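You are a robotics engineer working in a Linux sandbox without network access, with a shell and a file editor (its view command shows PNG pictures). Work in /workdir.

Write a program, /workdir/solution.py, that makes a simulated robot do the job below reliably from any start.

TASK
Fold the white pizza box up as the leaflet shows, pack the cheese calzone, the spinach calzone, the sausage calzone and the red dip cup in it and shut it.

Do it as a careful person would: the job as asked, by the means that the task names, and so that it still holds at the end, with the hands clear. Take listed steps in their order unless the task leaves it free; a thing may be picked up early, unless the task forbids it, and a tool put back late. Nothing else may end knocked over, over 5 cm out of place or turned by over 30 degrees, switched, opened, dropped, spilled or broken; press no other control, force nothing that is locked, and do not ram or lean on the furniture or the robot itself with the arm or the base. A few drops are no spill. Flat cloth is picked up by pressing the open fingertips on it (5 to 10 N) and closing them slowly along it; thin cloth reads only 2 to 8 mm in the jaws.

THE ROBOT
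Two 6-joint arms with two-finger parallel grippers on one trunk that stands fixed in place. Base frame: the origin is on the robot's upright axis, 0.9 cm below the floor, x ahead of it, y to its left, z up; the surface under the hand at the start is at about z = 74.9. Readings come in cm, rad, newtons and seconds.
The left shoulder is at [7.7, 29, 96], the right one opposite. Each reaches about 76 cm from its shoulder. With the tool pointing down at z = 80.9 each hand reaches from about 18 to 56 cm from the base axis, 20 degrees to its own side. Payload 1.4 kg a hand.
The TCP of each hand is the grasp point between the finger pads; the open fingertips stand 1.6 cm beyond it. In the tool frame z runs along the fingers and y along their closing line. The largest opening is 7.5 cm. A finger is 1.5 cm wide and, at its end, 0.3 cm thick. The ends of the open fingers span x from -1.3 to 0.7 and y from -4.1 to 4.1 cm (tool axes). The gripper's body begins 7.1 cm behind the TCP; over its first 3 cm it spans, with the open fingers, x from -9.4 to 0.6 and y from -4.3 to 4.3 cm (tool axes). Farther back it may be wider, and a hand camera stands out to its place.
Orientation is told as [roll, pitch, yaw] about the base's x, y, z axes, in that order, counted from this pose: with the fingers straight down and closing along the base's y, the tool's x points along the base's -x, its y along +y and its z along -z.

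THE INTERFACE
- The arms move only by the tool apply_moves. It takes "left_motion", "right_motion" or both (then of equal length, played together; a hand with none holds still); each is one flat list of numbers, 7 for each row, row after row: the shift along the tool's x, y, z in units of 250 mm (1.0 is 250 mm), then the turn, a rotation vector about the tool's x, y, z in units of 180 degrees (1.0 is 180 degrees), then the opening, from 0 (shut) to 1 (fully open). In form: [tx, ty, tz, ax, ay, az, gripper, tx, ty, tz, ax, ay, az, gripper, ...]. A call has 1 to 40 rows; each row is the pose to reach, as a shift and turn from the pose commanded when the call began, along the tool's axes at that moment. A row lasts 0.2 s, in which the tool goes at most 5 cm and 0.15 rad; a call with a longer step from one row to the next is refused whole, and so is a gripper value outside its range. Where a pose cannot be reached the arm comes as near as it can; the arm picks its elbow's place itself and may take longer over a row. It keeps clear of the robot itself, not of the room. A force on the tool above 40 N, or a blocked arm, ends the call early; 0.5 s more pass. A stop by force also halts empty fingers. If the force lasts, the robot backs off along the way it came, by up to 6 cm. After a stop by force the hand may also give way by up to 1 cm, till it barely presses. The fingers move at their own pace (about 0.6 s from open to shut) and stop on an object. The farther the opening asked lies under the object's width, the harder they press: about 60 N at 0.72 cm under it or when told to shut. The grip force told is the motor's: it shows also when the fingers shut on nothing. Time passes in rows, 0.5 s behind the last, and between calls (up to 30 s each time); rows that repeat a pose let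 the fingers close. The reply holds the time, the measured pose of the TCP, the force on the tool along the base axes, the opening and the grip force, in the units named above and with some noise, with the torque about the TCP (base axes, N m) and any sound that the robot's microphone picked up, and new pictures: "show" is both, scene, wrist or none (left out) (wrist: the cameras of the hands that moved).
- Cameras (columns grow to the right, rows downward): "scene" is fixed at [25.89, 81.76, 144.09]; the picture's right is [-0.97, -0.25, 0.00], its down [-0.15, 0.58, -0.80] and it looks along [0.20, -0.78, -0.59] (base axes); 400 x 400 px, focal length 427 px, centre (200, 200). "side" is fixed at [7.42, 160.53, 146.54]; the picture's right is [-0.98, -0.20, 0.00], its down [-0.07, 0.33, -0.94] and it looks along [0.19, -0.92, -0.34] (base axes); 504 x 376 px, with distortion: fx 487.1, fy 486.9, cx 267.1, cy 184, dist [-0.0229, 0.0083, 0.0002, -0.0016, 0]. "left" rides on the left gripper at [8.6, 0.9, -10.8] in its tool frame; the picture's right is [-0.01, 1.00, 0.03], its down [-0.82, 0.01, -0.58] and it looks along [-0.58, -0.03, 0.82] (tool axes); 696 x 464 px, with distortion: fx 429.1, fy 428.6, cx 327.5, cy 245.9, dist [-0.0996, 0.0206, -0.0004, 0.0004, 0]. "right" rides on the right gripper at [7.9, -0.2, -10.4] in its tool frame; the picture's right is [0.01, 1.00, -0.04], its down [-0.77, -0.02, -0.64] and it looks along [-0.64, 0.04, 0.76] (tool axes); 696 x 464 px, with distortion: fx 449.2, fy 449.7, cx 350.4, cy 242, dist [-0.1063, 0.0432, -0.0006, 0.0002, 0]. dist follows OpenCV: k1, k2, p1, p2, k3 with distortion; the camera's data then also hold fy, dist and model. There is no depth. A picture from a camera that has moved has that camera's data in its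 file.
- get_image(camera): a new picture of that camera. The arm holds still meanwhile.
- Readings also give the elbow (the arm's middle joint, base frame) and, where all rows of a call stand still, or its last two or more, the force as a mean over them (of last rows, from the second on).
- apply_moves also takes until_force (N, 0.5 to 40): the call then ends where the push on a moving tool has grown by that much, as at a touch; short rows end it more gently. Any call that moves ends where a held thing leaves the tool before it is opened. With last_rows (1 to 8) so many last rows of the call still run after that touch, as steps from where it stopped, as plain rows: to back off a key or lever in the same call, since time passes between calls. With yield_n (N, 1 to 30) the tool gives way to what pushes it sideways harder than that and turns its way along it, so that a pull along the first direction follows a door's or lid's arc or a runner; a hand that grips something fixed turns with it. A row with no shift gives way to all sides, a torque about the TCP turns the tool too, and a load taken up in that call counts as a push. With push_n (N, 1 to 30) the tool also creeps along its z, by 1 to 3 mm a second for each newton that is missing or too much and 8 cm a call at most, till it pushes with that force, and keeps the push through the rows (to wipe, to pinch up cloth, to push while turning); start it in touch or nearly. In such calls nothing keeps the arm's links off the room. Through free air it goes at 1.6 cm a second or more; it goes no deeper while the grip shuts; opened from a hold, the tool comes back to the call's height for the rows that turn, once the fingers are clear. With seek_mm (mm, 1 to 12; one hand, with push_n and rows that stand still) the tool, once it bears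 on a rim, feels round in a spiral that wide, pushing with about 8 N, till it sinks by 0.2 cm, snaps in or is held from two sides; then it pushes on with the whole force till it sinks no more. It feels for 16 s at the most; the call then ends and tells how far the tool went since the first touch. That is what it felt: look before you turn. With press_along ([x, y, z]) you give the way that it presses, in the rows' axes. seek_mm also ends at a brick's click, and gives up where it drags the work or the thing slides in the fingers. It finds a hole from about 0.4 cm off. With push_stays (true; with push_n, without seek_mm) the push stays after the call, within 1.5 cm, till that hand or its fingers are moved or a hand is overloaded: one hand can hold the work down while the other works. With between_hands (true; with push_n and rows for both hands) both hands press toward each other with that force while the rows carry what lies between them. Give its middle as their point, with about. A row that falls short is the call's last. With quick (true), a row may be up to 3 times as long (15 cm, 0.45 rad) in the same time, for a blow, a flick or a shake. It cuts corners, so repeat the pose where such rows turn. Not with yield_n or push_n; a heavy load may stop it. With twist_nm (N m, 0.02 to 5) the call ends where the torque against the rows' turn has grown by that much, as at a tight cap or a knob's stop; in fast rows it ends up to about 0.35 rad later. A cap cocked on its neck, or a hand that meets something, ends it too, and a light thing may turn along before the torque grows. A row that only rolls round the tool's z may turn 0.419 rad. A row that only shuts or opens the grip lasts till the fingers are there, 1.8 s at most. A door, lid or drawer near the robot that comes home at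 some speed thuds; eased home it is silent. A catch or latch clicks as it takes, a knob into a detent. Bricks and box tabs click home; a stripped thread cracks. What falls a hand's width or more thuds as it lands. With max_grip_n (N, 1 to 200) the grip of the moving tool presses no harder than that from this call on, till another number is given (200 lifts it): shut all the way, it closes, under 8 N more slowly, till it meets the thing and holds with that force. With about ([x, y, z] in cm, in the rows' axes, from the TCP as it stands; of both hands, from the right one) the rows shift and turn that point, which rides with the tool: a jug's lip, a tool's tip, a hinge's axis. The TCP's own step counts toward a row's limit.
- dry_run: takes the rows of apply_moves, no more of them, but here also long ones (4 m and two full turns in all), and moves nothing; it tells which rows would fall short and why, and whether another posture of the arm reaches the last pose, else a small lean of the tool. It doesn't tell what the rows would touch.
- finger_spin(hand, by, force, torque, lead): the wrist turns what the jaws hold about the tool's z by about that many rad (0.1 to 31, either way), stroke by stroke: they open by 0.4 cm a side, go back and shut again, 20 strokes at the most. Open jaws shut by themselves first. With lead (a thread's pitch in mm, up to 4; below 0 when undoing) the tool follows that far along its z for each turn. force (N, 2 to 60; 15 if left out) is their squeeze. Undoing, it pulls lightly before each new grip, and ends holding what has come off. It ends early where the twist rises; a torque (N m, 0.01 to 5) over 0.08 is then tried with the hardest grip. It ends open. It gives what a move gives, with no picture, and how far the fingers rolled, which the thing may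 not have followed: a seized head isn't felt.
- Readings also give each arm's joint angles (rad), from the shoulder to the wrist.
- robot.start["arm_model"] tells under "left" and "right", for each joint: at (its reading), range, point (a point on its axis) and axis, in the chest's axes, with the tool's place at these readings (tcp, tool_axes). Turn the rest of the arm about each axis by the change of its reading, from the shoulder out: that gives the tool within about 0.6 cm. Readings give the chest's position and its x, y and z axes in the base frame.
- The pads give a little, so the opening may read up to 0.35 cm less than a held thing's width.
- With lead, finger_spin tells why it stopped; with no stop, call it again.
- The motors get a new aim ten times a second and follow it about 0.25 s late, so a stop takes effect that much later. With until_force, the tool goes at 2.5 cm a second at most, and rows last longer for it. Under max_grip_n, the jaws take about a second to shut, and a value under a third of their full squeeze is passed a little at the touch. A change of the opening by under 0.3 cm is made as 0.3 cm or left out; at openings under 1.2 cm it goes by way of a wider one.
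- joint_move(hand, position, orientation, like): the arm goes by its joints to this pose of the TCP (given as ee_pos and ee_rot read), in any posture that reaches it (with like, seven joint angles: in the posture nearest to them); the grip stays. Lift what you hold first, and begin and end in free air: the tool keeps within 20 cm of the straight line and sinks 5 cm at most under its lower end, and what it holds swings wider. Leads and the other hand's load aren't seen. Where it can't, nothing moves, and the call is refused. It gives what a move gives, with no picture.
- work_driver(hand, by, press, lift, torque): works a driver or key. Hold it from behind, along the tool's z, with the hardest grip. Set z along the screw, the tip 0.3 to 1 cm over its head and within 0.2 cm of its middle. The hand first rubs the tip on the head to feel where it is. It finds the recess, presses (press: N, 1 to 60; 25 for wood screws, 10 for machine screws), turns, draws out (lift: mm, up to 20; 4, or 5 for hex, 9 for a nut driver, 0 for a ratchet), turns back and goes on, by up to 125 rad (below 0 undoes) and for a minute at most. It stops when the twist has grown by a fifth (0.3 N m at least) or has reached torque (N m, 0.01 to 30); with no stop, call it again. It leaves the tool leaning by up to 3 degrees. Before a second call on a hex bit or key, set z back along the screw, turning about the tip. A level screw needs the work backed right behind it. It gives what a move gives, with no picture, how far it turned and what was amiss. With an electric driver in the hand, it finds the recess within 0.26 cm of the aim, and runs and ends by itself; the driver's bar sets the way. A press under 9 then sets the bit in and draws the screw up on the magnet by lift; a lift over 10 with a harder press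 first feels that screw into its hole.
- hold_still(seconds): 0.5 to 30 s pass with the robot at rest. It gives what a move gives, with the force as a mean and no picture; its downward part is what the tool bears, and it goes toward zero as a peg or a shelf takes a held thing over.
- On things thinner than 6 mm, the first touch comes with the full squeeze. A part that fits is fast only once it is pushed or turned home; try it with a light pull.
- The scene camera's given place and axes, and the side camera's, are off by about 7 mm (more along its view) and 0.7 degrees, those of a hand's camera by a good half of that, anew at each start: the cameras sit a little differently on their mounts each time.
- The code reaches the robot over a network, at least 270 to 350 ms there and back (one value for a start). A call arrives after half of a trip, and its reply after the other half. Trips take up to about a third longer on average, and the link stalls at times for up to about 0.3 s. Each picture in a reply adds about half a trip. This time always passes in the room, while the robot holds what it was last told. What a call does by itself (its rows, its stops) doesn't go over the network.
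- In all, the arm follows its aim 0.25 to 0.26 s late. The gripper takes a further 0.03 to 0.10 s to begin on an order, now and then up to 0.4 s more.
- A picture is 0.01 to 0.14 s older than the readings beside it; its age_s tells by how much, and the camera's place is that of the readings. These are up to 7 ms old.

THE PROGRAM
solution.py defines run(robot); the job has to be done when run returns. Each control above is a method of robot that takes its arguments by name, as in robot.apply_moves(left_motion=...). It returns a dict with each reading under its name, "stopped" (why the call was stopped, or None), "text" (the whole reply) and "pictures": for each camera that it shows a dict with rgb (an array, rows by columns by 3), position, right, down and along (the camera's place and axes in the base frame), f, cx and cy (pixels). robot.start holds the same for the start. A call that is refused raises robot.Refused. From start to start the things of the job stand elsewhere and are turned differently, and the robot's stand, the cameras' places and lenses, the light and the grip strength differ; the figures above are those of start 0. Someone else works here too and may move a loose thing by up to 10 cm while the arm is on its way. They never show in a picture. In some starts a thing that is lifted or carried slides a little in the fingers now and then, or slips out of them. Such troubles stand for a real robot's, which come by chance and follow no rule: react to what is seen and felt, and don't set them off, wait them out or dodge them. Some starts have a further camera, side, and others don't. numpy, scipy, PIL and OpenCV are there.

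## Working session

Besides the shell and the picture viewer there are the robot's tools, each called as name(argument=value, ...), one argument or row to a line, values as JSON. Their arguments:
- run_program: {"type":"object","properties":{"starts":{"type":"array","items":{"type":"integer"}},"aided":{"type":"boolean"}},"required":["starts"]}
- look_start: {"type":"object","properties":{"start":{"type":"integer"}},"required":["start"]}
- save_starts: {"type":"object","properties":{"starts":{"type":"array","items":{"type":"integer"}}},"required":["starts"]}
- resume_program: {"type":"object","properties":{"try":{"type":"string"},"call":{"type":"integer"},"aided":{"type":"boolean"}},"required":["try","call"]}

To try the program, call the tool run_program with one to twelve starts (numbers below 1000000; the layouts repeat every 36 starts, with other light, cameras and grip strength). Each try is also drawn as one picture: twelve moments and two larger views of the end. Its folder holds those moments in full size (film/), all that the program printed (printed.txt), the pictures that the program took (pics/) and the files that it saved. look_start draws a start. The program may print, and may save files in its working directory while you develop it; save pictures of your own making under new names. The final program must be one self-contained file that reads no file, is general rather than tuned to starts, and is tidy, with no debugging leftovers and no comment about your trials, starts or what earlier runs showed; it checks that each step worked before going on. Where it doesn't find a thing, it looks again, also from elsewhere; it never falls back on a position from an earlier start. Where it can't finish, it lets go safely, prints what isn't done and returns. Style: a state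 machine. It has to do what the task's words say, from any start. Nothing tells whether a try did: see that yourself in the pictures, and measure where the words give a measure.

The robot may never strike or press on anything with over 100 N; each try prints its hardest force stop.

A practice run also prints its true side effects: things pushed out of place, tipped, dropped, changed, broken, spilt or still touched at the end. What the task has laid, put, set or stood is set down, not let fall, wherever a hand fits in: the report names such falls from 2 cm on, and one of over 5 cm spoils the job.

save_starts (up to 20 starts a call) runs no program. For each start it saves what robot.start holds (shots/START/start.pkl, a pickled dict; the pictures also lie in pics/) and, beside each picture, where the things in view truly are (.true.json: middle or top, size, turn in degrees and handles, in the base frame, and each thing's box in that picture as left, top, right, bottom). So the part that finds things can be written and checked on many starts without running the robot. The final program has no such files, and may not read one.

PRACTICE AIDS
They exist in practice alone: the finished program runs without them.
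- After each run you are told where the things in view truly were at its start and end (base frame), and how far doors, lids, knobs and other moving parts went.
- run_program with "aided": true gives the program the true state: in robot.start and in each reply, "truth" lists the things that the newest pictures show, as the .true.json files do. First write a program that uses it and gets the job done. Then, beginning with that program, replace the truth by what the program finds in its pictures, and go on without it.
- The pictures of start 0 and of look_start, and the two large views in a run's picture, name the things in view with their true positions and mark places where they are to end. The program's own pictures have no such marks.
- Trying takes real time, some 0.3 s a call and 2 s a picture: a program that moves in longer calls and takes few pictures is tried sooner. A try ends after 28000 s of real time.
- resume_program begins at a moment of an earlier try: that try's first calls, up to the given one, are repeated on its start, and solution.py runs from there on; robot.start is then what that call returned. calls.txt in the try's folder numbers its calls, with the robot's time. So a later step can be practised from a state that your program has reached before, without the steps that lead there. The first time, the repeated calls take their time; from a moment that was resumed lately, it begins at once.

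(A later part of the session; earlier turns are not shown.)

```bash
cd /workdir; ./ln 072
```

```text
== 072_start18
[19] SURVEY [38.8 17.  74.7] 179 ([39.9, 17.2, 74.6], 179.0) inland 17.7 ca[41. 54.] ca[53. 50.] ca[ 34. -44.] cu[ 28. -30.] [ 0.8 -0.  -0.6] [-0.1 -0.5  0.1]
[34] 19 Pinch s- l(0,1,0,46)  v0.98 ^14 s-=14(14) | 40.2 17.0 182 e0.9,-0.1,0
[43] 34 Pinch s+ l(30,-1,0,46)  v0.85 ^0 s+=-0(0) | 40.2 17.3 182 e0.9,-0.4,0
[43] FAULT SIDES left arm: the arm would meet the robot's body
[55] RECOVER [40.7 16.9 74.9] 182 ([41.8, 16.9, 74.6], -178.0) inland 19.5 ca[53. 50.] ca[41. 54.] ca[ 34. -44.] cu[ 28. -30.]
[74] 55 Sweep s- l(-20,1,0,-3,-5) r(6,0,42,45,270) v0.77 sw145/8 ^136 s-=70(70) | 41.5 17.9 182 e0.7,-0.8,-1
[91] 74 Sweep s- l(-10,-1,3,-10,0) r(6,-4,30,45,315) v0.84 sw152/4 ^136 s-=77(76) | 41.4 18.1 181 e0.9,-0.5,-0
[105] 91 Pinch s+ r(-40,1,3,46)  v0.72 ^10 s+=10(11) | 40.9 17.3 180 e1.1,-0.3,-0
[123] 105 Sweep s+ l(10,-1,0,-10,-10) r(0,4,42,90,225) v0.62 sw147/8 ^140 s+=73(73) | 40.9 17.2 180 e1.2,-0.2,-0
[136] 123 Pinch inner l(0,1,2.5,46)  v0.96 ^29 inner=9(12) rim=3(0) | 40.7 17.3 181 e1.4,-0.2,-1
[144] 136 Ear fe- l(0,0,270) r(6,26,0,0,135) v0.93 ^0 fe-=-1(0) s-=76(76) | 41.2 17.1 180 e0.9,0.0,-0
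[144] FAULT EARS left arm: stopped in row 2 (left hand): the force on the tool passed its limit at 40 N (the readings are from 
[158] RECOVER [40.8 17.2 74.9] 180 ([42.1, 17.1, 74.6], -180.0) inland 19.7 ca[53. 50.] ca[41. 54.] ca[ 34. -44.] cu[ 28. -30.]
[173] 158 Ear be+ l(0,0,90) r(-6,26,15,90,225) v0.93 sw162/6 ^161 be+=84(85) s+=68(71) | 40.7 17.1 180 e1.4,-0.0,-0
[191] 173 Ear fe+ l(0,0,270) r(-6,26,0,0,180) v0.92 sw139/6 ^138 fe+=71(70) s+=70(70) | 40.9 17.4 180 e1.2,-0.3,-0
[209] 191 Ear fe- l(15,315,225) r(0,26,0,0,225) v0.88 sw145/7 ^148 fe-=77(77) s-=69(71) | 41.1 17.4 181 e1.0,-0.3,-1
[216] 209 Move s+ l(0,-1,0,1)  v1.00 ^88 s+=73(72) | 38.9 15.1 177 e1.2,-0.2,0
[235] 216 Ear be- r(15,45,135) l(0,26,42,315,135) v0.79 sw171/8 ^172 be-=97(99) s-=61(60) | 39.3 14.7 177 e0.9,-0.1,-0
[284]   disagrees left -5
[285] 235 Roll front l(0,1,5) r(0,18,42,90,270) v0.59 sw94/7 sw187/8 sw265/3 ^18 front=4(76) rim=8(28) inner=64(88) s+=68(74) s-=61(60) fe+=71(71) fe-=50(74) | 37.7 14.8 178 e-3.1,0.4,13
[287]   disagrees right -15
[288] 285 Roll front l(-10,1,5) r(0,18,42,90,270) v0.59 ^0 front=4(76) rim=8(28) inner=64(88) s+=68(74) s-=69(60) fe+=71(71) fe-=50(74) | 37.7 14.8 178 e-3.1,0.4,13
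[288] FAULT FRONT the box has moved
[301] RECOVER [33.4 15.4 74.8] 191 ([34.6, 15.2, 74.6], -169.0) inland 12.2 ca[53. 50.] ca[41. 54.] ca[ 34. -44.] cu[ 28. -30.] fe-=60(72)
[307] 301 Move s- l(0,1,0,1)  v1.00 ^89 s-=77(73) | 35.4 14.9 177 e1.4,0.1,1
[341] 307 Roll front l(0,1,3.5) r(0,18,42,90,270) v0.70 sw187/7 sw265/3 ^14 front=3(15) rim=7(10) inner=65(60) s+=61(67) s-=77(76) fe+=56(72) fe-=79(73) | 34.6 15.5 182 e0.5,0.1,0
[373]   disagrees left -4
[374] 341 Roll front l(10,1,3.5) r(0,18,42,90,270) v0.71 sw187/6 sw265/3 ^7 front=3(60) rim=7(25) inner=70(85) s+=61(63) s-=61(76) fe+=56(72) fe-=56(74) | 32.9 15.1 185 e0.7,0.7,2
[381] 374 Move s- l(-10,1,3,1)  v0.83 ^88 s-=77(74) | 37.1 14.8 185 e1.4,-0.0,0
[414]   disagrees right 27
[415] 381 Roll front l(10,1,3.5) r(0,18,42,90,270) v0.39 sw187/6 sw265/3 ^7 front=3(49) rim=8(12) inner=77(72) s+=60(62) s-=77(75) fe+=53(72) fe-=59(73) | 36.7 15.2 186 e1.1,-0.3,0
[423] 415 Move s+ r(-20,1,0,1)  v0.90 ^88 s+=73(63) | 39.0 16.3 181 e0.3,-1.1,4
[446] 423 Roll front l(-10,1,5) r(0,18,42,90,270) v0.22 sw175/5 sw265/3 ^6 front=4(48) rim=8(12) inner=80(71) s+=71(63) s-=76(77) fe+=35(72) fe-=57(74) | 38.5 16.1 181 e0.9,-0.7,4
[446] FAULT FRONT left arm: stopped in row 3 (left hand): the arm was blocked; the commanded pose is now the measured one
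[460] RECOVER [38.2 15.5 74.7] 185 ([39.4, 15.4, 74.6], -175.0) inland 17.0 ca[53. 50.] ca[41. 54.] ca[ 34. -44.] cu[ 28. -30.] front=4(17) rim=8(17) inner=80(67) fe+=53(74) fe-=60(74)
[488] 460 Roll front l(10,1,5) r(0,18,42,90,270) v0.24 sw187/6 sw265/3 ^9 front=4(17) rim=8(17) inner=81(67) s+=78(71) s-=77(75) fe+=91(74) fe-=76(74) | 37.9 15.5 185 e-0.2,0.9,5
[488] FAULT FRONT left arm: stopped in row 6 (left hand): the force on the tool passed its limit at 40 N (the readings are from 
[502] RECOVER [36.5 16.4 74.7] 190 ([37.7, 16.4, 74.6], -170.0) inland 15.3 ca[53. 50.] ca[41. 54.] ca[ 34. -44.] cu[ 28. -30.] front=4(12) rim=8(18) inner=81(71)
[508] END FRONT faults 5 cpu 44
== 072_start22
[18] SURVEY [41.8 22.1 73.8] 183 ([41.6, 22.0, 73.5], -177.0) inland 18.6 ca[27. 53.] ca[55. 53.] ca[ 31. -36.] cu[ 33. -17.] [ 0.   0.4 -0.3] [ 0.  -0.3 -0.4]
[33] 18 Pinch s- l(-10,-1,0,46)  v0.95 ^13 s-=13(14) | 41.5 22.3 185 e-0.0,-0.2,-1
[52] 33 Sweep s- l(-10,-1,0,-3,15) r(6,0,42,45,270) v0.82 sw155/8 ^135 s-=72(72) | 42.0 22.4 185 e-0.4,-0.2,-1
[66] 52 Sweep s- l(-20,-1,0,-10,0) r(6,0,30,45,135) v0.86 sw151/3 ^135 s-=76(76) | 42.2 23.0 184 e-0.4,-0.4,-0
[78] 66 Pinch s+ l(0,-1,0,36)  v0.74 ^10 s+=10(10) | 41.8 22.7 184 e-0.2,-0.3,-1
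[90] 78 Sweep s+ r(-40,1,0,-10,-10) l(-6,0,15,135,270) v0.69 ^38 s+=38(10) | 41.8 22.7 184 e-0.2,-0.3,0
[90] FAULT SIDES right arm: the arm would meet the other arm
[104] RECOVER [44.4 22.7 73.9] 183 ([44.3, 22.5, 73.5], -178.0) inland 21.2 ca[55. 53.] ca[27. 53.] ca[ 31. -36.] cu[ 33. -17.]
[122] 104 Sweep s+ r(-30,1,3,-20,-20) l(-6,0,0,0,270) v0.68 sw149/8 ^140 s+=107(17) | 44.4 22.7 182 e-0.0,-0.2,-0
[122] FAULT SIDES right arm: the arm would meet the other arm
[136] RECOVER [47.1 22.6 73.9] 183 ([47.1, 22.4, 73.5], -178.0) inland 24.0 ca[55. 53.] ca[27. 53.] ca[ 31. -36.] cu[ 33. -17.] s+=73(52)
[152] 136 Sweep s+ l(20,1,3,-20,-20) r(6,4,42,90,180) v0.75 sw128/7 ^118 s+=73(27) | 47.1 22.7 182 e0.2,0.0,-0
[172] 152 Sweep s+ l(10,1,0,-20,-20) r(6,4,42,90,180) v0.62 sw134/9 ^124 s+=73(72) | 47.5 22.8 181 e0.1,-0.1,1
[186] 172 Pinch inner l(0,1,2.5,46)  v0.96 ^36 inner=13(13) rim=1(0) | 47.8 22.6 182 e-0.2,-0.2,-0
[202] 186 Ear fe+ l(0,0,270) r(6,26,15,45,180) v0.93 sw142/6 ^142 fe+=73(72) s+=70(71) | 47.6 22.8 182 e-0.0,-0.4,0
[221] 202 Ear be+ l(0,0,90) r(0,26,30,90,225) v0.88 sw164/7 ^167 be+=86(87) s+=67(70) | 47.5 22.5 182 e0.1,-0.1,-0
[236] 221 Carry cup [ 33. -17.] r(20,0,0,0,0,1) v0.96 to [11.1 61.1]118 w5.27 d[-0.2 -0.1 -0.2] seen [11.6 61.3] 0.2 true [11.2 61.5  1.2] 0
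[243] 236 Move s+ l(0,-1,0,1)  v1.00 ^88 s+=73(74) | 41.1 15.3 177 e-0.1,-0.3,-0
[260] 243 Ear fe- l(15,315,225) r(0,26,0,0,225) v0.87 sw136/6 ^135 fe-=70(70) s-=69(71) | 41.6 15.4 177 e-0.6,-0.4,-0
[267] 260 Move s- l(-10,1,0,1)  v0.95 ^89 s-=76(73) | 37.9 15.4 177 e-0.3,-0.2,-1
[285] 267 Ear be- r(15,45,135) l(0,-8,15,0,180) v0.83 sw172/7 ^169 be-=88(90) s-=70(71) | 37.9 15.1 177 e-0.3,0.1,-1
[335] 285 Roll front l(0,1,5) r(0,18,42,90,270) v0.73 sw89/6 sw175/11 sw186/6 ^96 front=91(0) rim=12(1) inner=77(39) s+=78(73) s-=70(70) fe+=92(73) fe-=92(68) | 37.9 15.5 177 e-4.2,-0.0,11
[335] FAULT FRONT left arm: the pose is out of its range
[336] FAULT RECOVER left arm: joint 4 at its end (1 is at the shoulder)
[350] RECOVER [33.8 15.6 73.8] 189 ([33.7, 15.5, 73.5], -172.0) inland 10.2 ca[55. 53.] ca[27. 53.] ca[ 31. -36.] cu[ 39. -39.] front=53(43) inner=48(64)
[356] 350 Move s- l(0,1,-3,1)  v0.88 ^89 s-=76(73) | 34.9 15.4 178 e-0.2,-0.2,-1
[398] 356 Roll front l(10,1,3.5) r(0,18,42,90,270) v0.79 sw175/9 sw196/7 ^94 front=54(15) rim=5(10) inner=72(60) s+=81(74) s-=76(78) fe+=76(78) fe-=89(76) | 33.0 14.7 179 e-1.1,1.3,6
[403]   disagrees left 24
[445] 398 Roll front l(10,1,3.5) r(0,18,42,90,270) v0.53 sw175/11 sw199/7 ^93 front=54(44) rim=5(16) inner=72(74) s+=83(73) s-=76(76) fe+=76(78) fe-=91(76) | 29.9 16.9 192 e-0.4,-0.0,1
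[453] 445 Move s- l(10,1,3,1)  v0.77 ^90 s-=76(77) | 37.8 18.0 178 e-0.6,-0.2,-1
[490] 453 Roll front l(-10,1,5) r(0,18,42,90,270) v0.58 sw176/7 sw192/7 ^94 front=87(40) rim=8(15) inner=92(73) s+=80(72) s-=76(76) fe+=92(78) fe-=89(76) | 37.7 18.5 178 e-2.7,1.0,7
[490] FAULT FRONT left arm: the pose is out of its range
[491] FAULT RECOVER left arm: joint 4 at its end (1 is at the shoulder)
[492] FAULT RECOVER left arm: joint 4 at its end (1 is at the shoulder)
[492] END FRONT faults 6 cpu 32
== 072_start26
[16] SURVEY [46.8  8.1 73.9] 205 ([46.6, 8.0, 74.0], -155.0) inland 20.7 ca[53. 42.] ca[39. 39.] ca[ 74. -36.] cu[ 38. -38.] [-0.3 -0.2 -0. ] [-0.4  0.3  0.4]
[27] 16 Pinch s+ l(20,-1,0,46)  v0.90 ^2 s+=2(1) | 46.1 8.2 206 e-0.2,-0.2,-0
[39] 27 Pinch s+ l(10,-1,-6,46)  v0.77 ^47 s+=18(19) | 45.9 8.2 206 e-0.1,-0.2,-0
[62] 39 Sweep s+ r(-20,-1,3,-20,-20) l(-6,4,42,315,180) v0.82 sw140/12 ^119 s+=68(40) | 45.9 8.4 206 e0.8,-0.4,-0
[67]   disagrees right 12
[68]   disagrees right 15
[80] 62 Sweep s+ r(-30,-1,0,-10,-10) l(-6,0,15,315,135) v0.82 sw155/4 ^143 s+=79(33) | 47.0 8.2 206 e-0.3,-0.2,0
[98] 80 Sweep s+ r(0,1,-6,-20,-20) l(-6,-8,30,225,225) v0.74 sw161/6 ^159 s+=91(81) | 46.4 8.2 205 e0.3,-0.2,1
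[100]   disagrees left 51
[106] 98 Move s+ l(0,-1,0,1)  v1.00 ^91 s+=89(81) | 40.9 9.6 178 e-0.3,-0.2,-0
[117] 106 Pinch s- l(-40,1,-6,46)  v0.58 ^0 s-=0(2) | 40.6 10.2 180 e-0.3,-0.7,0
[131] 117 Pinch s- l(-30,1,-3,46)  v0.49 ^1 s-=0(2) | 40.8 10.3 181 e-0.3,-0.6,-1
[138] 131 Move s+ r(-10,1,0,1)  v0.86 ^90 s+=90(87) | 35.7 8.5 177 e-0.2,-0.2,-0
[152] 138 Pinch s- l(-10,1,0,46)  v0.82 ^4 s-=4(6) | 36.2 8.9 178 e-0.1,-0.5,-1
[165] 152 Pinch s- r(40,-1,-3,46)  v0.72 ^4 s-=4(4) | 35.8 8.1 178 e-0.0,-0.2,-1
[179] 165 Pinch s- l(0,1,6,46)  v0.72 ^16 s-=16(16) | 35.3 8.4 178 e0.0,-0.4,-0
[189] 179 Sweep s- r(40,-1,0,-3,-5) l(6,0,15,270,225) v0.70 ^28 s-=28(16) | 35.4 8.2 178 e-0.1,-0.4,-0
[189] FAULT SIDES right arm: the arm would meet the other arm
[190] FAULT RECOVER left arm: the arm would meet the other arm
[191] FAULT RECOVER left arm: the arm would meet the other arm
[192] FAULT RECOVER left arm: the arm would meet the other arm
[193] FAULT RECOVER left arm: the arm would meet the other arm
[194] FAULT RECOVER left arm: the arm would meet the other arm
[195] FAULT RECOVER left arm: the arm would meet the other arm
[195] END SIDES faults 6 cpu 15
```

```bash
cd /workdir && ls && wc -l dev/*.py && cat mk && ls tries 2>/dev/null | tail -20
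```

```text
__pycache__
blob
dev
ln
lp
mk
mockall
old
pics
runs
shots
solution.py
start0
tmp
tools
   242 dev/arm.py
     1 dev/blob.py
    96 dev/box.py
    61 dev/cam.py
   157 dev/cell.py
   124 dev/dev.py
   361 dev/folds.py
    17 dev/head.py
   259 dev/job.py
   176 dev/kin.py
   129 dev/lid.py
   144 dev/pack.py
   295 dev/plan.py
   311 dev/see.py
    80 dev/solid.py
   138 dev/things.py
    51 dev/x1.py
    22 dev/x2.py
  2664 total
#!/bin/bash
# ./mk [extra dev modules]   or   ./mk final
cd /workdir; M="head kin cam box solid see things arm cell plan folds lid pack job"
if [ "$1" != final ]; then M="$M $@ dev"; fi
python3 - $M <<'P'
import sys
open('solution.py','w').write('\n\n\n'.join(open(f'dev/{m}.py').read().strip('\n') for m in sys.argv[1:])+'\n')
P
python3 -m py_compile solution.py
```

```bash
cd /workdir && cat dev/head.py dev/box.py dev/arm.py
```

```text
"""Folds a pizza box from its flat blank, packs three calzones and a dip cup into it and shuts it.

Lengths are in cm and forces in N; creases and leans are in degrees, all other angles in rad. Poses are 4 x 4 matrices.
The box frame lies in the middle of the box's base, with y toward the lid. The state machine is at the end of the file.
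"""
import collections
import copy
import enum
import functools
import itertools
import re

import cv2
import numpy as np
from scipy.optimize import least_squares
from scipy.spatial.distance import cdist
from scipy.spatial.transform import Rotation as Rot
CARD = 0.28


def both(half):
    """An outline that is symmetric in x, from its half at x > 0 (listed by rising y)."""
    return half + [(-x, y) for x, y in half[::-1]]


def _panels():
    """name: (parent, point on the crease, crease axis, outline), all on the flat blank."""
    P = {
        "base": (None, (0, 0), (1, 0), both([(10.16, -10.66), (10.16, 10.66)])),
        "front": ("base", (0, -10.66), (-1, 0), both([(10.3, -15.97), (10.3, -10.66)])),
        "rim": ("front", (0, -15.97), (-1, 0), both([(10.0, -16.65), (10.0, -15.97)])),
        "inner": ("rim", (0, -16.65), (-1, 0), both([(4.0, -21.92), (4.15, -22.2), (7.25, -22.2),
                                                     (7.4, -21.92), (9.7, -21.92), (9.95, -16.65)])),
        "back": ("base", (0, 10.66), (1, 0), both([(10.16, 10.66), (10.16, 15.96)])),
        "lid": ("back", (0, 15.96), (1, 0), both([(9.7, 15.96), (9.7, 36.26)])),
        "flap": ("lid", (0, 36.26), (1, 0), both([(9.15, 36.26), (7.95, 40.72)])),
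    }
    side = [(10.16, -10.32), (15.48, -10.32), (15.48, 10.32), (10.16, 10.32)]
    ear = [(10.45, 10.32), (15.28, 10.32), (15.28, 14.35), (14.25, 16.3), (10.45, 16.3)]
    wing = [(9.7, 16.7), (10.6, 16.85), (11.5, 17.35), (12.4, 18.3), (13.25, 19.6), (14.12, 21.45),
            (14.12, 33.9), (9.7, 35.45)]
    for s, tag in ((1, "+"), (-1, "-")):
        P["side" + tag] = ("base", (10.16 * s, 0), (0, -s), [(x * s, y) for x, y in side][::s])
        P["wing" + tag] = ("lid", (9.7 * s, 0), (0, -s), [(x * s, y) for x, y in wing][::s])
        for e, end in ((1, "back ear"), (-1, "front ear")):
            P[end + tag] = ("side" + tag, (0, 10.32 * e), (e, 0), [(x * s, y * e) for x, y in ear][::s * e])
    return {n: (a, np.r_[p, 0.0], np.r_[d, 0.0], np.array(o)) for n, (a, p, d, o) in P.items()}


PANELS = _panels()
SLOTS = [np.array([(3.8, -10.25), (7.4, -10.25), (7.4, -9.8), (3.8, -9.8)]) - (dx, 0) for dx in (0, 11.2)]


def unfold(angles):
    """Pose of each panel (flat blank -> box frame) for these crease angles, in degrees."""
    T = {}
    for name, (parent, point, axis, _) in PANELS.items():
        T[name] = T[parent] @ hinge(point, axis, np.radians(angles.get(name, 0.0))) if parent else np.eye(4)
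    return T


def within(outline, P):
    """Which of the points P (.., 2) lie inside the outline."""
    x, y = P[..., 0], P[..., 1]
    hit = np.zeros(x.shape, bool)
    for (ax, ay), (bx, by) in zip(outline, np.roll(outline, -1, 0)):
        if ay != by:
            hit ^= ((ay > y) != (by > y)) & (x < ax + (y - ay) * (bx - ax) / (by - ay))
    return hit


def rim_points(outline, step, inset=0.35):
    """Points along an anticlockwise outline, with their outward normals."""
    P, N = [], []
    for a, b in zip(outline, np.roll(outline, -1, 0)):
        length = np.linalg.norm(b - a)
        if length > 2 * inset:
            t = (b - a) / length
            for s in np.linspace(inset, length - inset, max(1, int(length / step))):
                P.append(a + t * s)
                N.append((t[1], -t[0]))
    return np.array(P), np.array(N)


def crease(name, angles={}):
    """Frame on a panel's crease, in the box frame: x runs on from the parent panel, y along the crease."""
    parent, point, axis, _ = PANELS[name]
    return unfold(angles)[parent] @ frame(np.array([cross(Z, axis), -axis, Z]).T, point)


def family(name):
    """The panel and all that hang on it."""
    out = [name]
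    for n, (parent, *_) in PANELS.items():
        if parent in out:
            out.append(n)
    return out


def bent(degrees):
    """The turn of a panel about its crease, in the crease's frame."""
    return frame(rot((0, -degrees * DEG, 0)))


def depth_of(name):
    """How far a panel reaches from its crease."""
    _, point, axis, outline = PANELS[name]
    return ((outline - point[:2]) @ cross(Z, axis)[:2]).max()


def box_blocks(B, angles):
    return {n: (B @ T, np.r_[PANELS[n][3].min(0), -CARD / 2], np.r_[PANELS[n][3].max(0), CARD / 2])
            for n, T in unfold(angles).items()}
class Fault(Exception):
    """A step did not go as planned."""


class Arm:
    """Moves one arm. Poses are true ones; the motors' friction and the reading's error are allowed for."""

    DEAD = np.array([0.0055, 0.0055, 0.0035, 0.018, 0.017, 0.013])
    SAG = np.array([0, 0.004, 0.0025, 0.001, 0, 0])
    STIFF = np.array([80.0, 80, 80, 15, 10, 10])

    def __init__(self, cell, name):
        self.cell, self.name = cell, name
        self.chain = Chain(name, cell.robot.start["arm_model"][name])
        self.err = Errors(self.chain)
        self.offset = np.eye(4)
        self.trim = np.zeros((2, 6))
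        self.burden = np.zeros((0, 4))
        self.update(cell.robot.start)
        self.grip = self.width / 7.5
        self.restart()

    def restart(self):
        self.cmd, self.goal = self.read.copy(), self.q.copy()
        self.way, self.load = np.zeros(6), np.zeros(6)

    def resync(self):
        """In free air, commands the present pose outright, as it is not sure where a failed move left the command."""
        self.restart()
        self.cell.call("joint_move", hand=self.name, position=self.cmd[:3, 3].tolist(),
                       orientation=rpy_of(self.cmd).tolist(), like=self.chain.reading(self.q).tolist())

    def resume(self):
        """A stop cancels the commands of both arms; one that was pressing takes its push up again."""
        before, self.cmd = self.cmd, self.read.copy()
        if self.load.any():
            self.send([between(self.cmd, before, 0.5), before])

    def accept(self):
        """Takes the place where the arm has got to as its goal."""
        self.goal = self.q.copy()

    def update(self, reply):
        if self.name + "_ee_pos" in reply:
            self.read = pose_of(reply[self.name + "_ee_pos"], reply[self.name + "_ee_rot"])
            self.q = self.chain.ik(self.read)[0]
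            self.width = reply[self.name + "_grip_width"]
            self.squeeze = reply[self.name + "_gripper_force"]
            self.force = np.array(reply[self.name + "_contact_force"])

    @property
    def other(self):
        return self.cell.arms["left" if self.name == "right" else "right"]

    def pose(self):
        return self.err.true(self.read) @ self.offset

    def reading(self, T):
        """What is read when the tool truly stands at T."""
        return self.err.read(T @ inv(self.offset))

    def solve(self, readings):
        """Joint angles for poses as they are read."""
        Q, room = self.chain.ik(readings)
        if room.min() < min(self.chain.ik(self.read)[1], 0) - 0.06:
            raise Fault(f"{self.name} arm: the pose is out of its range")
        return np.clip(Q, self.chain.low + 0.02, self.chain.high - 0.02)

    def spheres(self):
        return arm_spheres(self.chain, self.chain.ik(self.pose())[0], self.width)

    def aims(self, Q, push=(0, 0, 0), spot=TIP):
        """Poses to command for these joint angles, so that the tool's spot pushes with that force."""
        out, before = [], self.load
        for k, q in enumerate(Q):
            way = np.clip(self.way + (q - self.goal) / 0.003, -1, 1)
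            full = np.r_[push, cross(self.chain.fk(q)[:3, :3] @ spot, push)]
            load = before + (full - before) * min(1, (k + 1) / min(len(Q), 3))
            # Under a hard push the motors take up their friction slowly, or the force read jumps.
            n = int(np.abs(way - self.way)[:3].max() / 0.6) + 1 if np.linalg.norm(push) > 10 else 1
            for t in np.arange(1, n + 1) / n:
                p, w, f = (a + t * (b - a) for a, b in ((self.goal, q), (self.way, way), (self.load, load)))
                J = self.chain.jacobian(p)
                friction = w * (self.DEAD + 0.00055 * np.abs(J[2])) + ((1 - w) * self.trim[0] + (1 + w) * self.trim[1]) / 2
                out.append(self.chain.fk(p + friction - self.SAG + J.T @ f / 100 / self.STIFF))
            self.goal, self.way, self.load = q, way, load
        return out

    def join(self, aims):
        """Fills in aims where a step would be too long for one row."""
        out = []
        for A, B in zip([self.cmd] + aims, aims):
            d, a = apart(A, B)
            n = int(max(d / 4.8, a / 0.145)) + 1
            out += [between(A, B, (i + 1) / n) for i in range(n)]
        return out

    def send(self, aims, width=None, hold=1, loose=False, **options):
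        """Plays the aims. The opening goes to width (cm), or through a list of widths."""
        aims = self.join(aims + [aims[-1] if aims else self.cmd] * hold)
        grips = np.atleast_1d(self.grip if width is None else np.divide(width, 7.5))
        grips = np.interp(np.arange(len(aims)), np.linspace(0, max(len(aims) - hold - 1, 1), len(grips)), grips)
        show = options.pop("show", "none")
        for k in range(0, len(aims), 40):
            rows = []
            for T, self.grip in zip(aims[k:k + 40], grips[k:]):
                D = inv(self.cmd) @ T
                rows += [*(D[:3, 3] / 25), *(rotvec(D[:3, :3]) / np.pi), self.grip]
            reply = self.cell.call("apply_moves", **{self.name + "_motion": [float(v) for v in rows]},
                                   show=show if k + 40 >= len(aims) else "none", **options)
            passed, self.cmd = [self.cmd] + aims[k:], T
            if reply["stopped"]:
                self.other.resume()
                if loose and "held thing left" in reply["stopped"]:
                    self.cmd = self.read.copy()
                    done = min(k + int(re.search(r"row (\d+)", reply["stopped"])[1]), len(aims) - 1)
                    return self.send(aims[done:], grips[done:] * 7.5, 0, loose, show=show, **options)
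                self.restart()
                raise Fault(f"{self.name} arm: {reply['stopped']}")
            short = re.search(r"out of reach.*row (\d+): (.*?); short by ([\d.]+)", reply["text"])
            if short:
                A, B = passed[int(short[1]) - 1:][:2]
                self.cmd = between(B, A, min(1, float(short[3]) / (apart(A, B)[0] + 1e-6)))
                self.accept()
                raise Fault(f"{self.name} arm: {short[2]}")
        return reply

    def line(self, poses, step=1.5, turn=0.1, push=(0, 0, 0), spot=TIP, **options):
        """Straight lines through the poses."""
        path, A = [], self.chain.fk(self.goal)
        for T in np.reshape(poses, (-1, 4, 4)):
            B = self.reading(T)
            d, a = apart(A, B)
            n = int(max(d / step, a / turn) - 1e-6) + 1
            path += [between(A, B, (i + 1) / n) for i in range(n)]
            A = B
        return self.send(self.aims(self.solve(np.array(path)), push, spot), **options)

    def through(self, poses, push, spots, widths=None, **options):
        """Goes on from where it has got to through close poses, each with its own spot and opening."""
        self.accept()
        aims, openings = [], [self.grip * 7.5]
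        for k, (T, spot) in enumerate(zip(poses, spots)):
            more = self.aims([self.solve(self.reading(T))], push, spot)
            aims += more
            openings += openings[-1:] * (len(more) - 1) + [widths[k] if widths else openings[-1]]
        return self.send(aims, openings[1:], loose=True, **options)

    def nudge(self, way, step=1.5, **options):
        """A straight move from where the hand has got to."""
        self.accept()
        return self.line(shift(*way) @ self.pose(), step, **options)

    def bear(self, push, spot=TIP, rows=3, **options):
        """Pushes, where the hand has got to, with this force."""
        self.accept()
        return self.send(self.aims([self.goal] * rows, push, spot), loose=True, **options)

    def rise(self, height, aside=(0, 0, 0), **options):
        """Ends any push and lifts the hand, toward the shoulder as far as its reach demands."""
        self.accept()
        T = self.pose()
        home = unit((self.chain.base - T[:3, 3]) * (1, 1, 0))
        ends = [shift(*(height * Z + aside + back * home)) @ T for back in (0, 1, 2, -1, 4, -3)]
        end = max(ends, key=lambda E: min(self.chain.ik(self.reading(E))[1], 0))
        return self.line([T] * (1 + self.load.any()) + [end], loose=True, **options)

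    def jaws(self, width, rows=3, **options):
        return self.send([], width, rows, **options)

    def adapt(self, rate):
        """Learns each joint's friction, in the way that it last went, from how far it stayed short."""
        short = np.clip(self.goal - self.q, -0.02, 0.02) * (np.abs(self.way) > 0.9)
        self.trim[(self.way > 0).astype(int), range(6)] += rate * short

    def settle(self, within=0.15, tries=3):
        """In free air, takes out what the arm has stayed short of its goal."""
        for _ in range(tries):
            d, a = apart(self.read, self.chain.fk(self.goal))
            if d < within and a < 0.015:
                break
            self.adapt(0.9)
            short = self.goal - self.q
            self.way = np.where(np.abs(short) > 0.003, np.sign(short), self.way)
            self.send(self.aims([self.goal]))

    def go(self, T, width=None, **options):
        """Goes to a pose through free air."""
        end = self.solve(self.reading(T))
        gap = self.cell.gauge(self, max(self.width, width or 0))
        self.trim *= 0.5
        Q = [q for a, b in self.route(self.goal, end, gap) for q in self.steps(a, b, 3.4, 0.115)]
        return self.send(self.aims(Q), width, **options)

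    def steps(self, a, b, step, turn):
        T = self.chain.fk(np.linspace(a, b, 5))
        d, w = np.max([apart(A, B) for A, B in zip(T, T[1:])], 0) * 4
        return np.linspace(a, b, int(max(d / step, w / turn)) + 2)[1:]

    def route(self, start, end, gap):
        """Legs in joint space that keep clear of everything; the ends may lie closer than the rest."""
        ends = [(self.chain.fk(q), min(gap(q) - 0.3, 2.5)) for q in (start, end)]

        def clear(a, b):
            Q = self.steps(a, b, 1.5, 0.08)
            P = self.chain.fk(Q)[:, :3, 3]
            need = np.min([g + 0.2 * np.linalg.norm(P - T[:3, 3], axis=1) for T, g in ends], 0)
            return (gap(Q) > np.minimum(need, 2.5)).all()

        def raised(q, T):
            ways = [T @ shift(0, 0, -back) for back in (0, 4)]
            Q, room = self.chain.ik(np.array([shift(0, 0, up) @ A for up in (5, 10) for A in ways]))
            return [p for p in Q[room > 0.05] if clear(q, p)]

        if clear(start, end):
            return [(start, end)]
        trees = [[[q]] + [[q, p] for p in raised(q, T)] for q, (T, _) in zip((start, end), ends)]
        for a in trees[0]:
            for b in trees[1]:
                if clear(a[-1], b[-1]):
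                    return list(zip(a + b[::-1], (a + b[::-1])[1:]))
        rng = np.random.default_rng(0)
        for k in range(1500):
            target = np.clip(start + (end - start) * rng.random() + rng.normal(0, 0.6, 6),
                             self.chain.low + 0.1, self.chain.high - 0.1)
            joined = []
            for tree in trees[::1 if k % 2 else -1]:
                near = min(tree, key=lambda p: np.linalg.norm(p[-1] - target))
                if not joined:
                    target = near[-1] + (target - near[-1]) * min(1, 0.7 / np.linalg.norm(target - near[-1]))
                if self.chain.ik(self.chain.fk(target))[1] < 0.05 or not clear(near[-1], target):
                    break
                tree.append(near + [target])
                joined.append(tree)
            if len(joined) == 2:
                nodes, legs = trees[0][-1] + trees[1][-1][-2::-1], []
                while len(nodes) > 1:
                    far = next(j for j in range(len(nodes) - 1, 0, -1) if j == 1 or clear(nodes[0], nodes[j]))
                    legs.append((nodes[0], nodes[far]))
                    nodes = nodes[far:]
                return legs
        raise Fault(f"{self.name} arm: no free way")
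```

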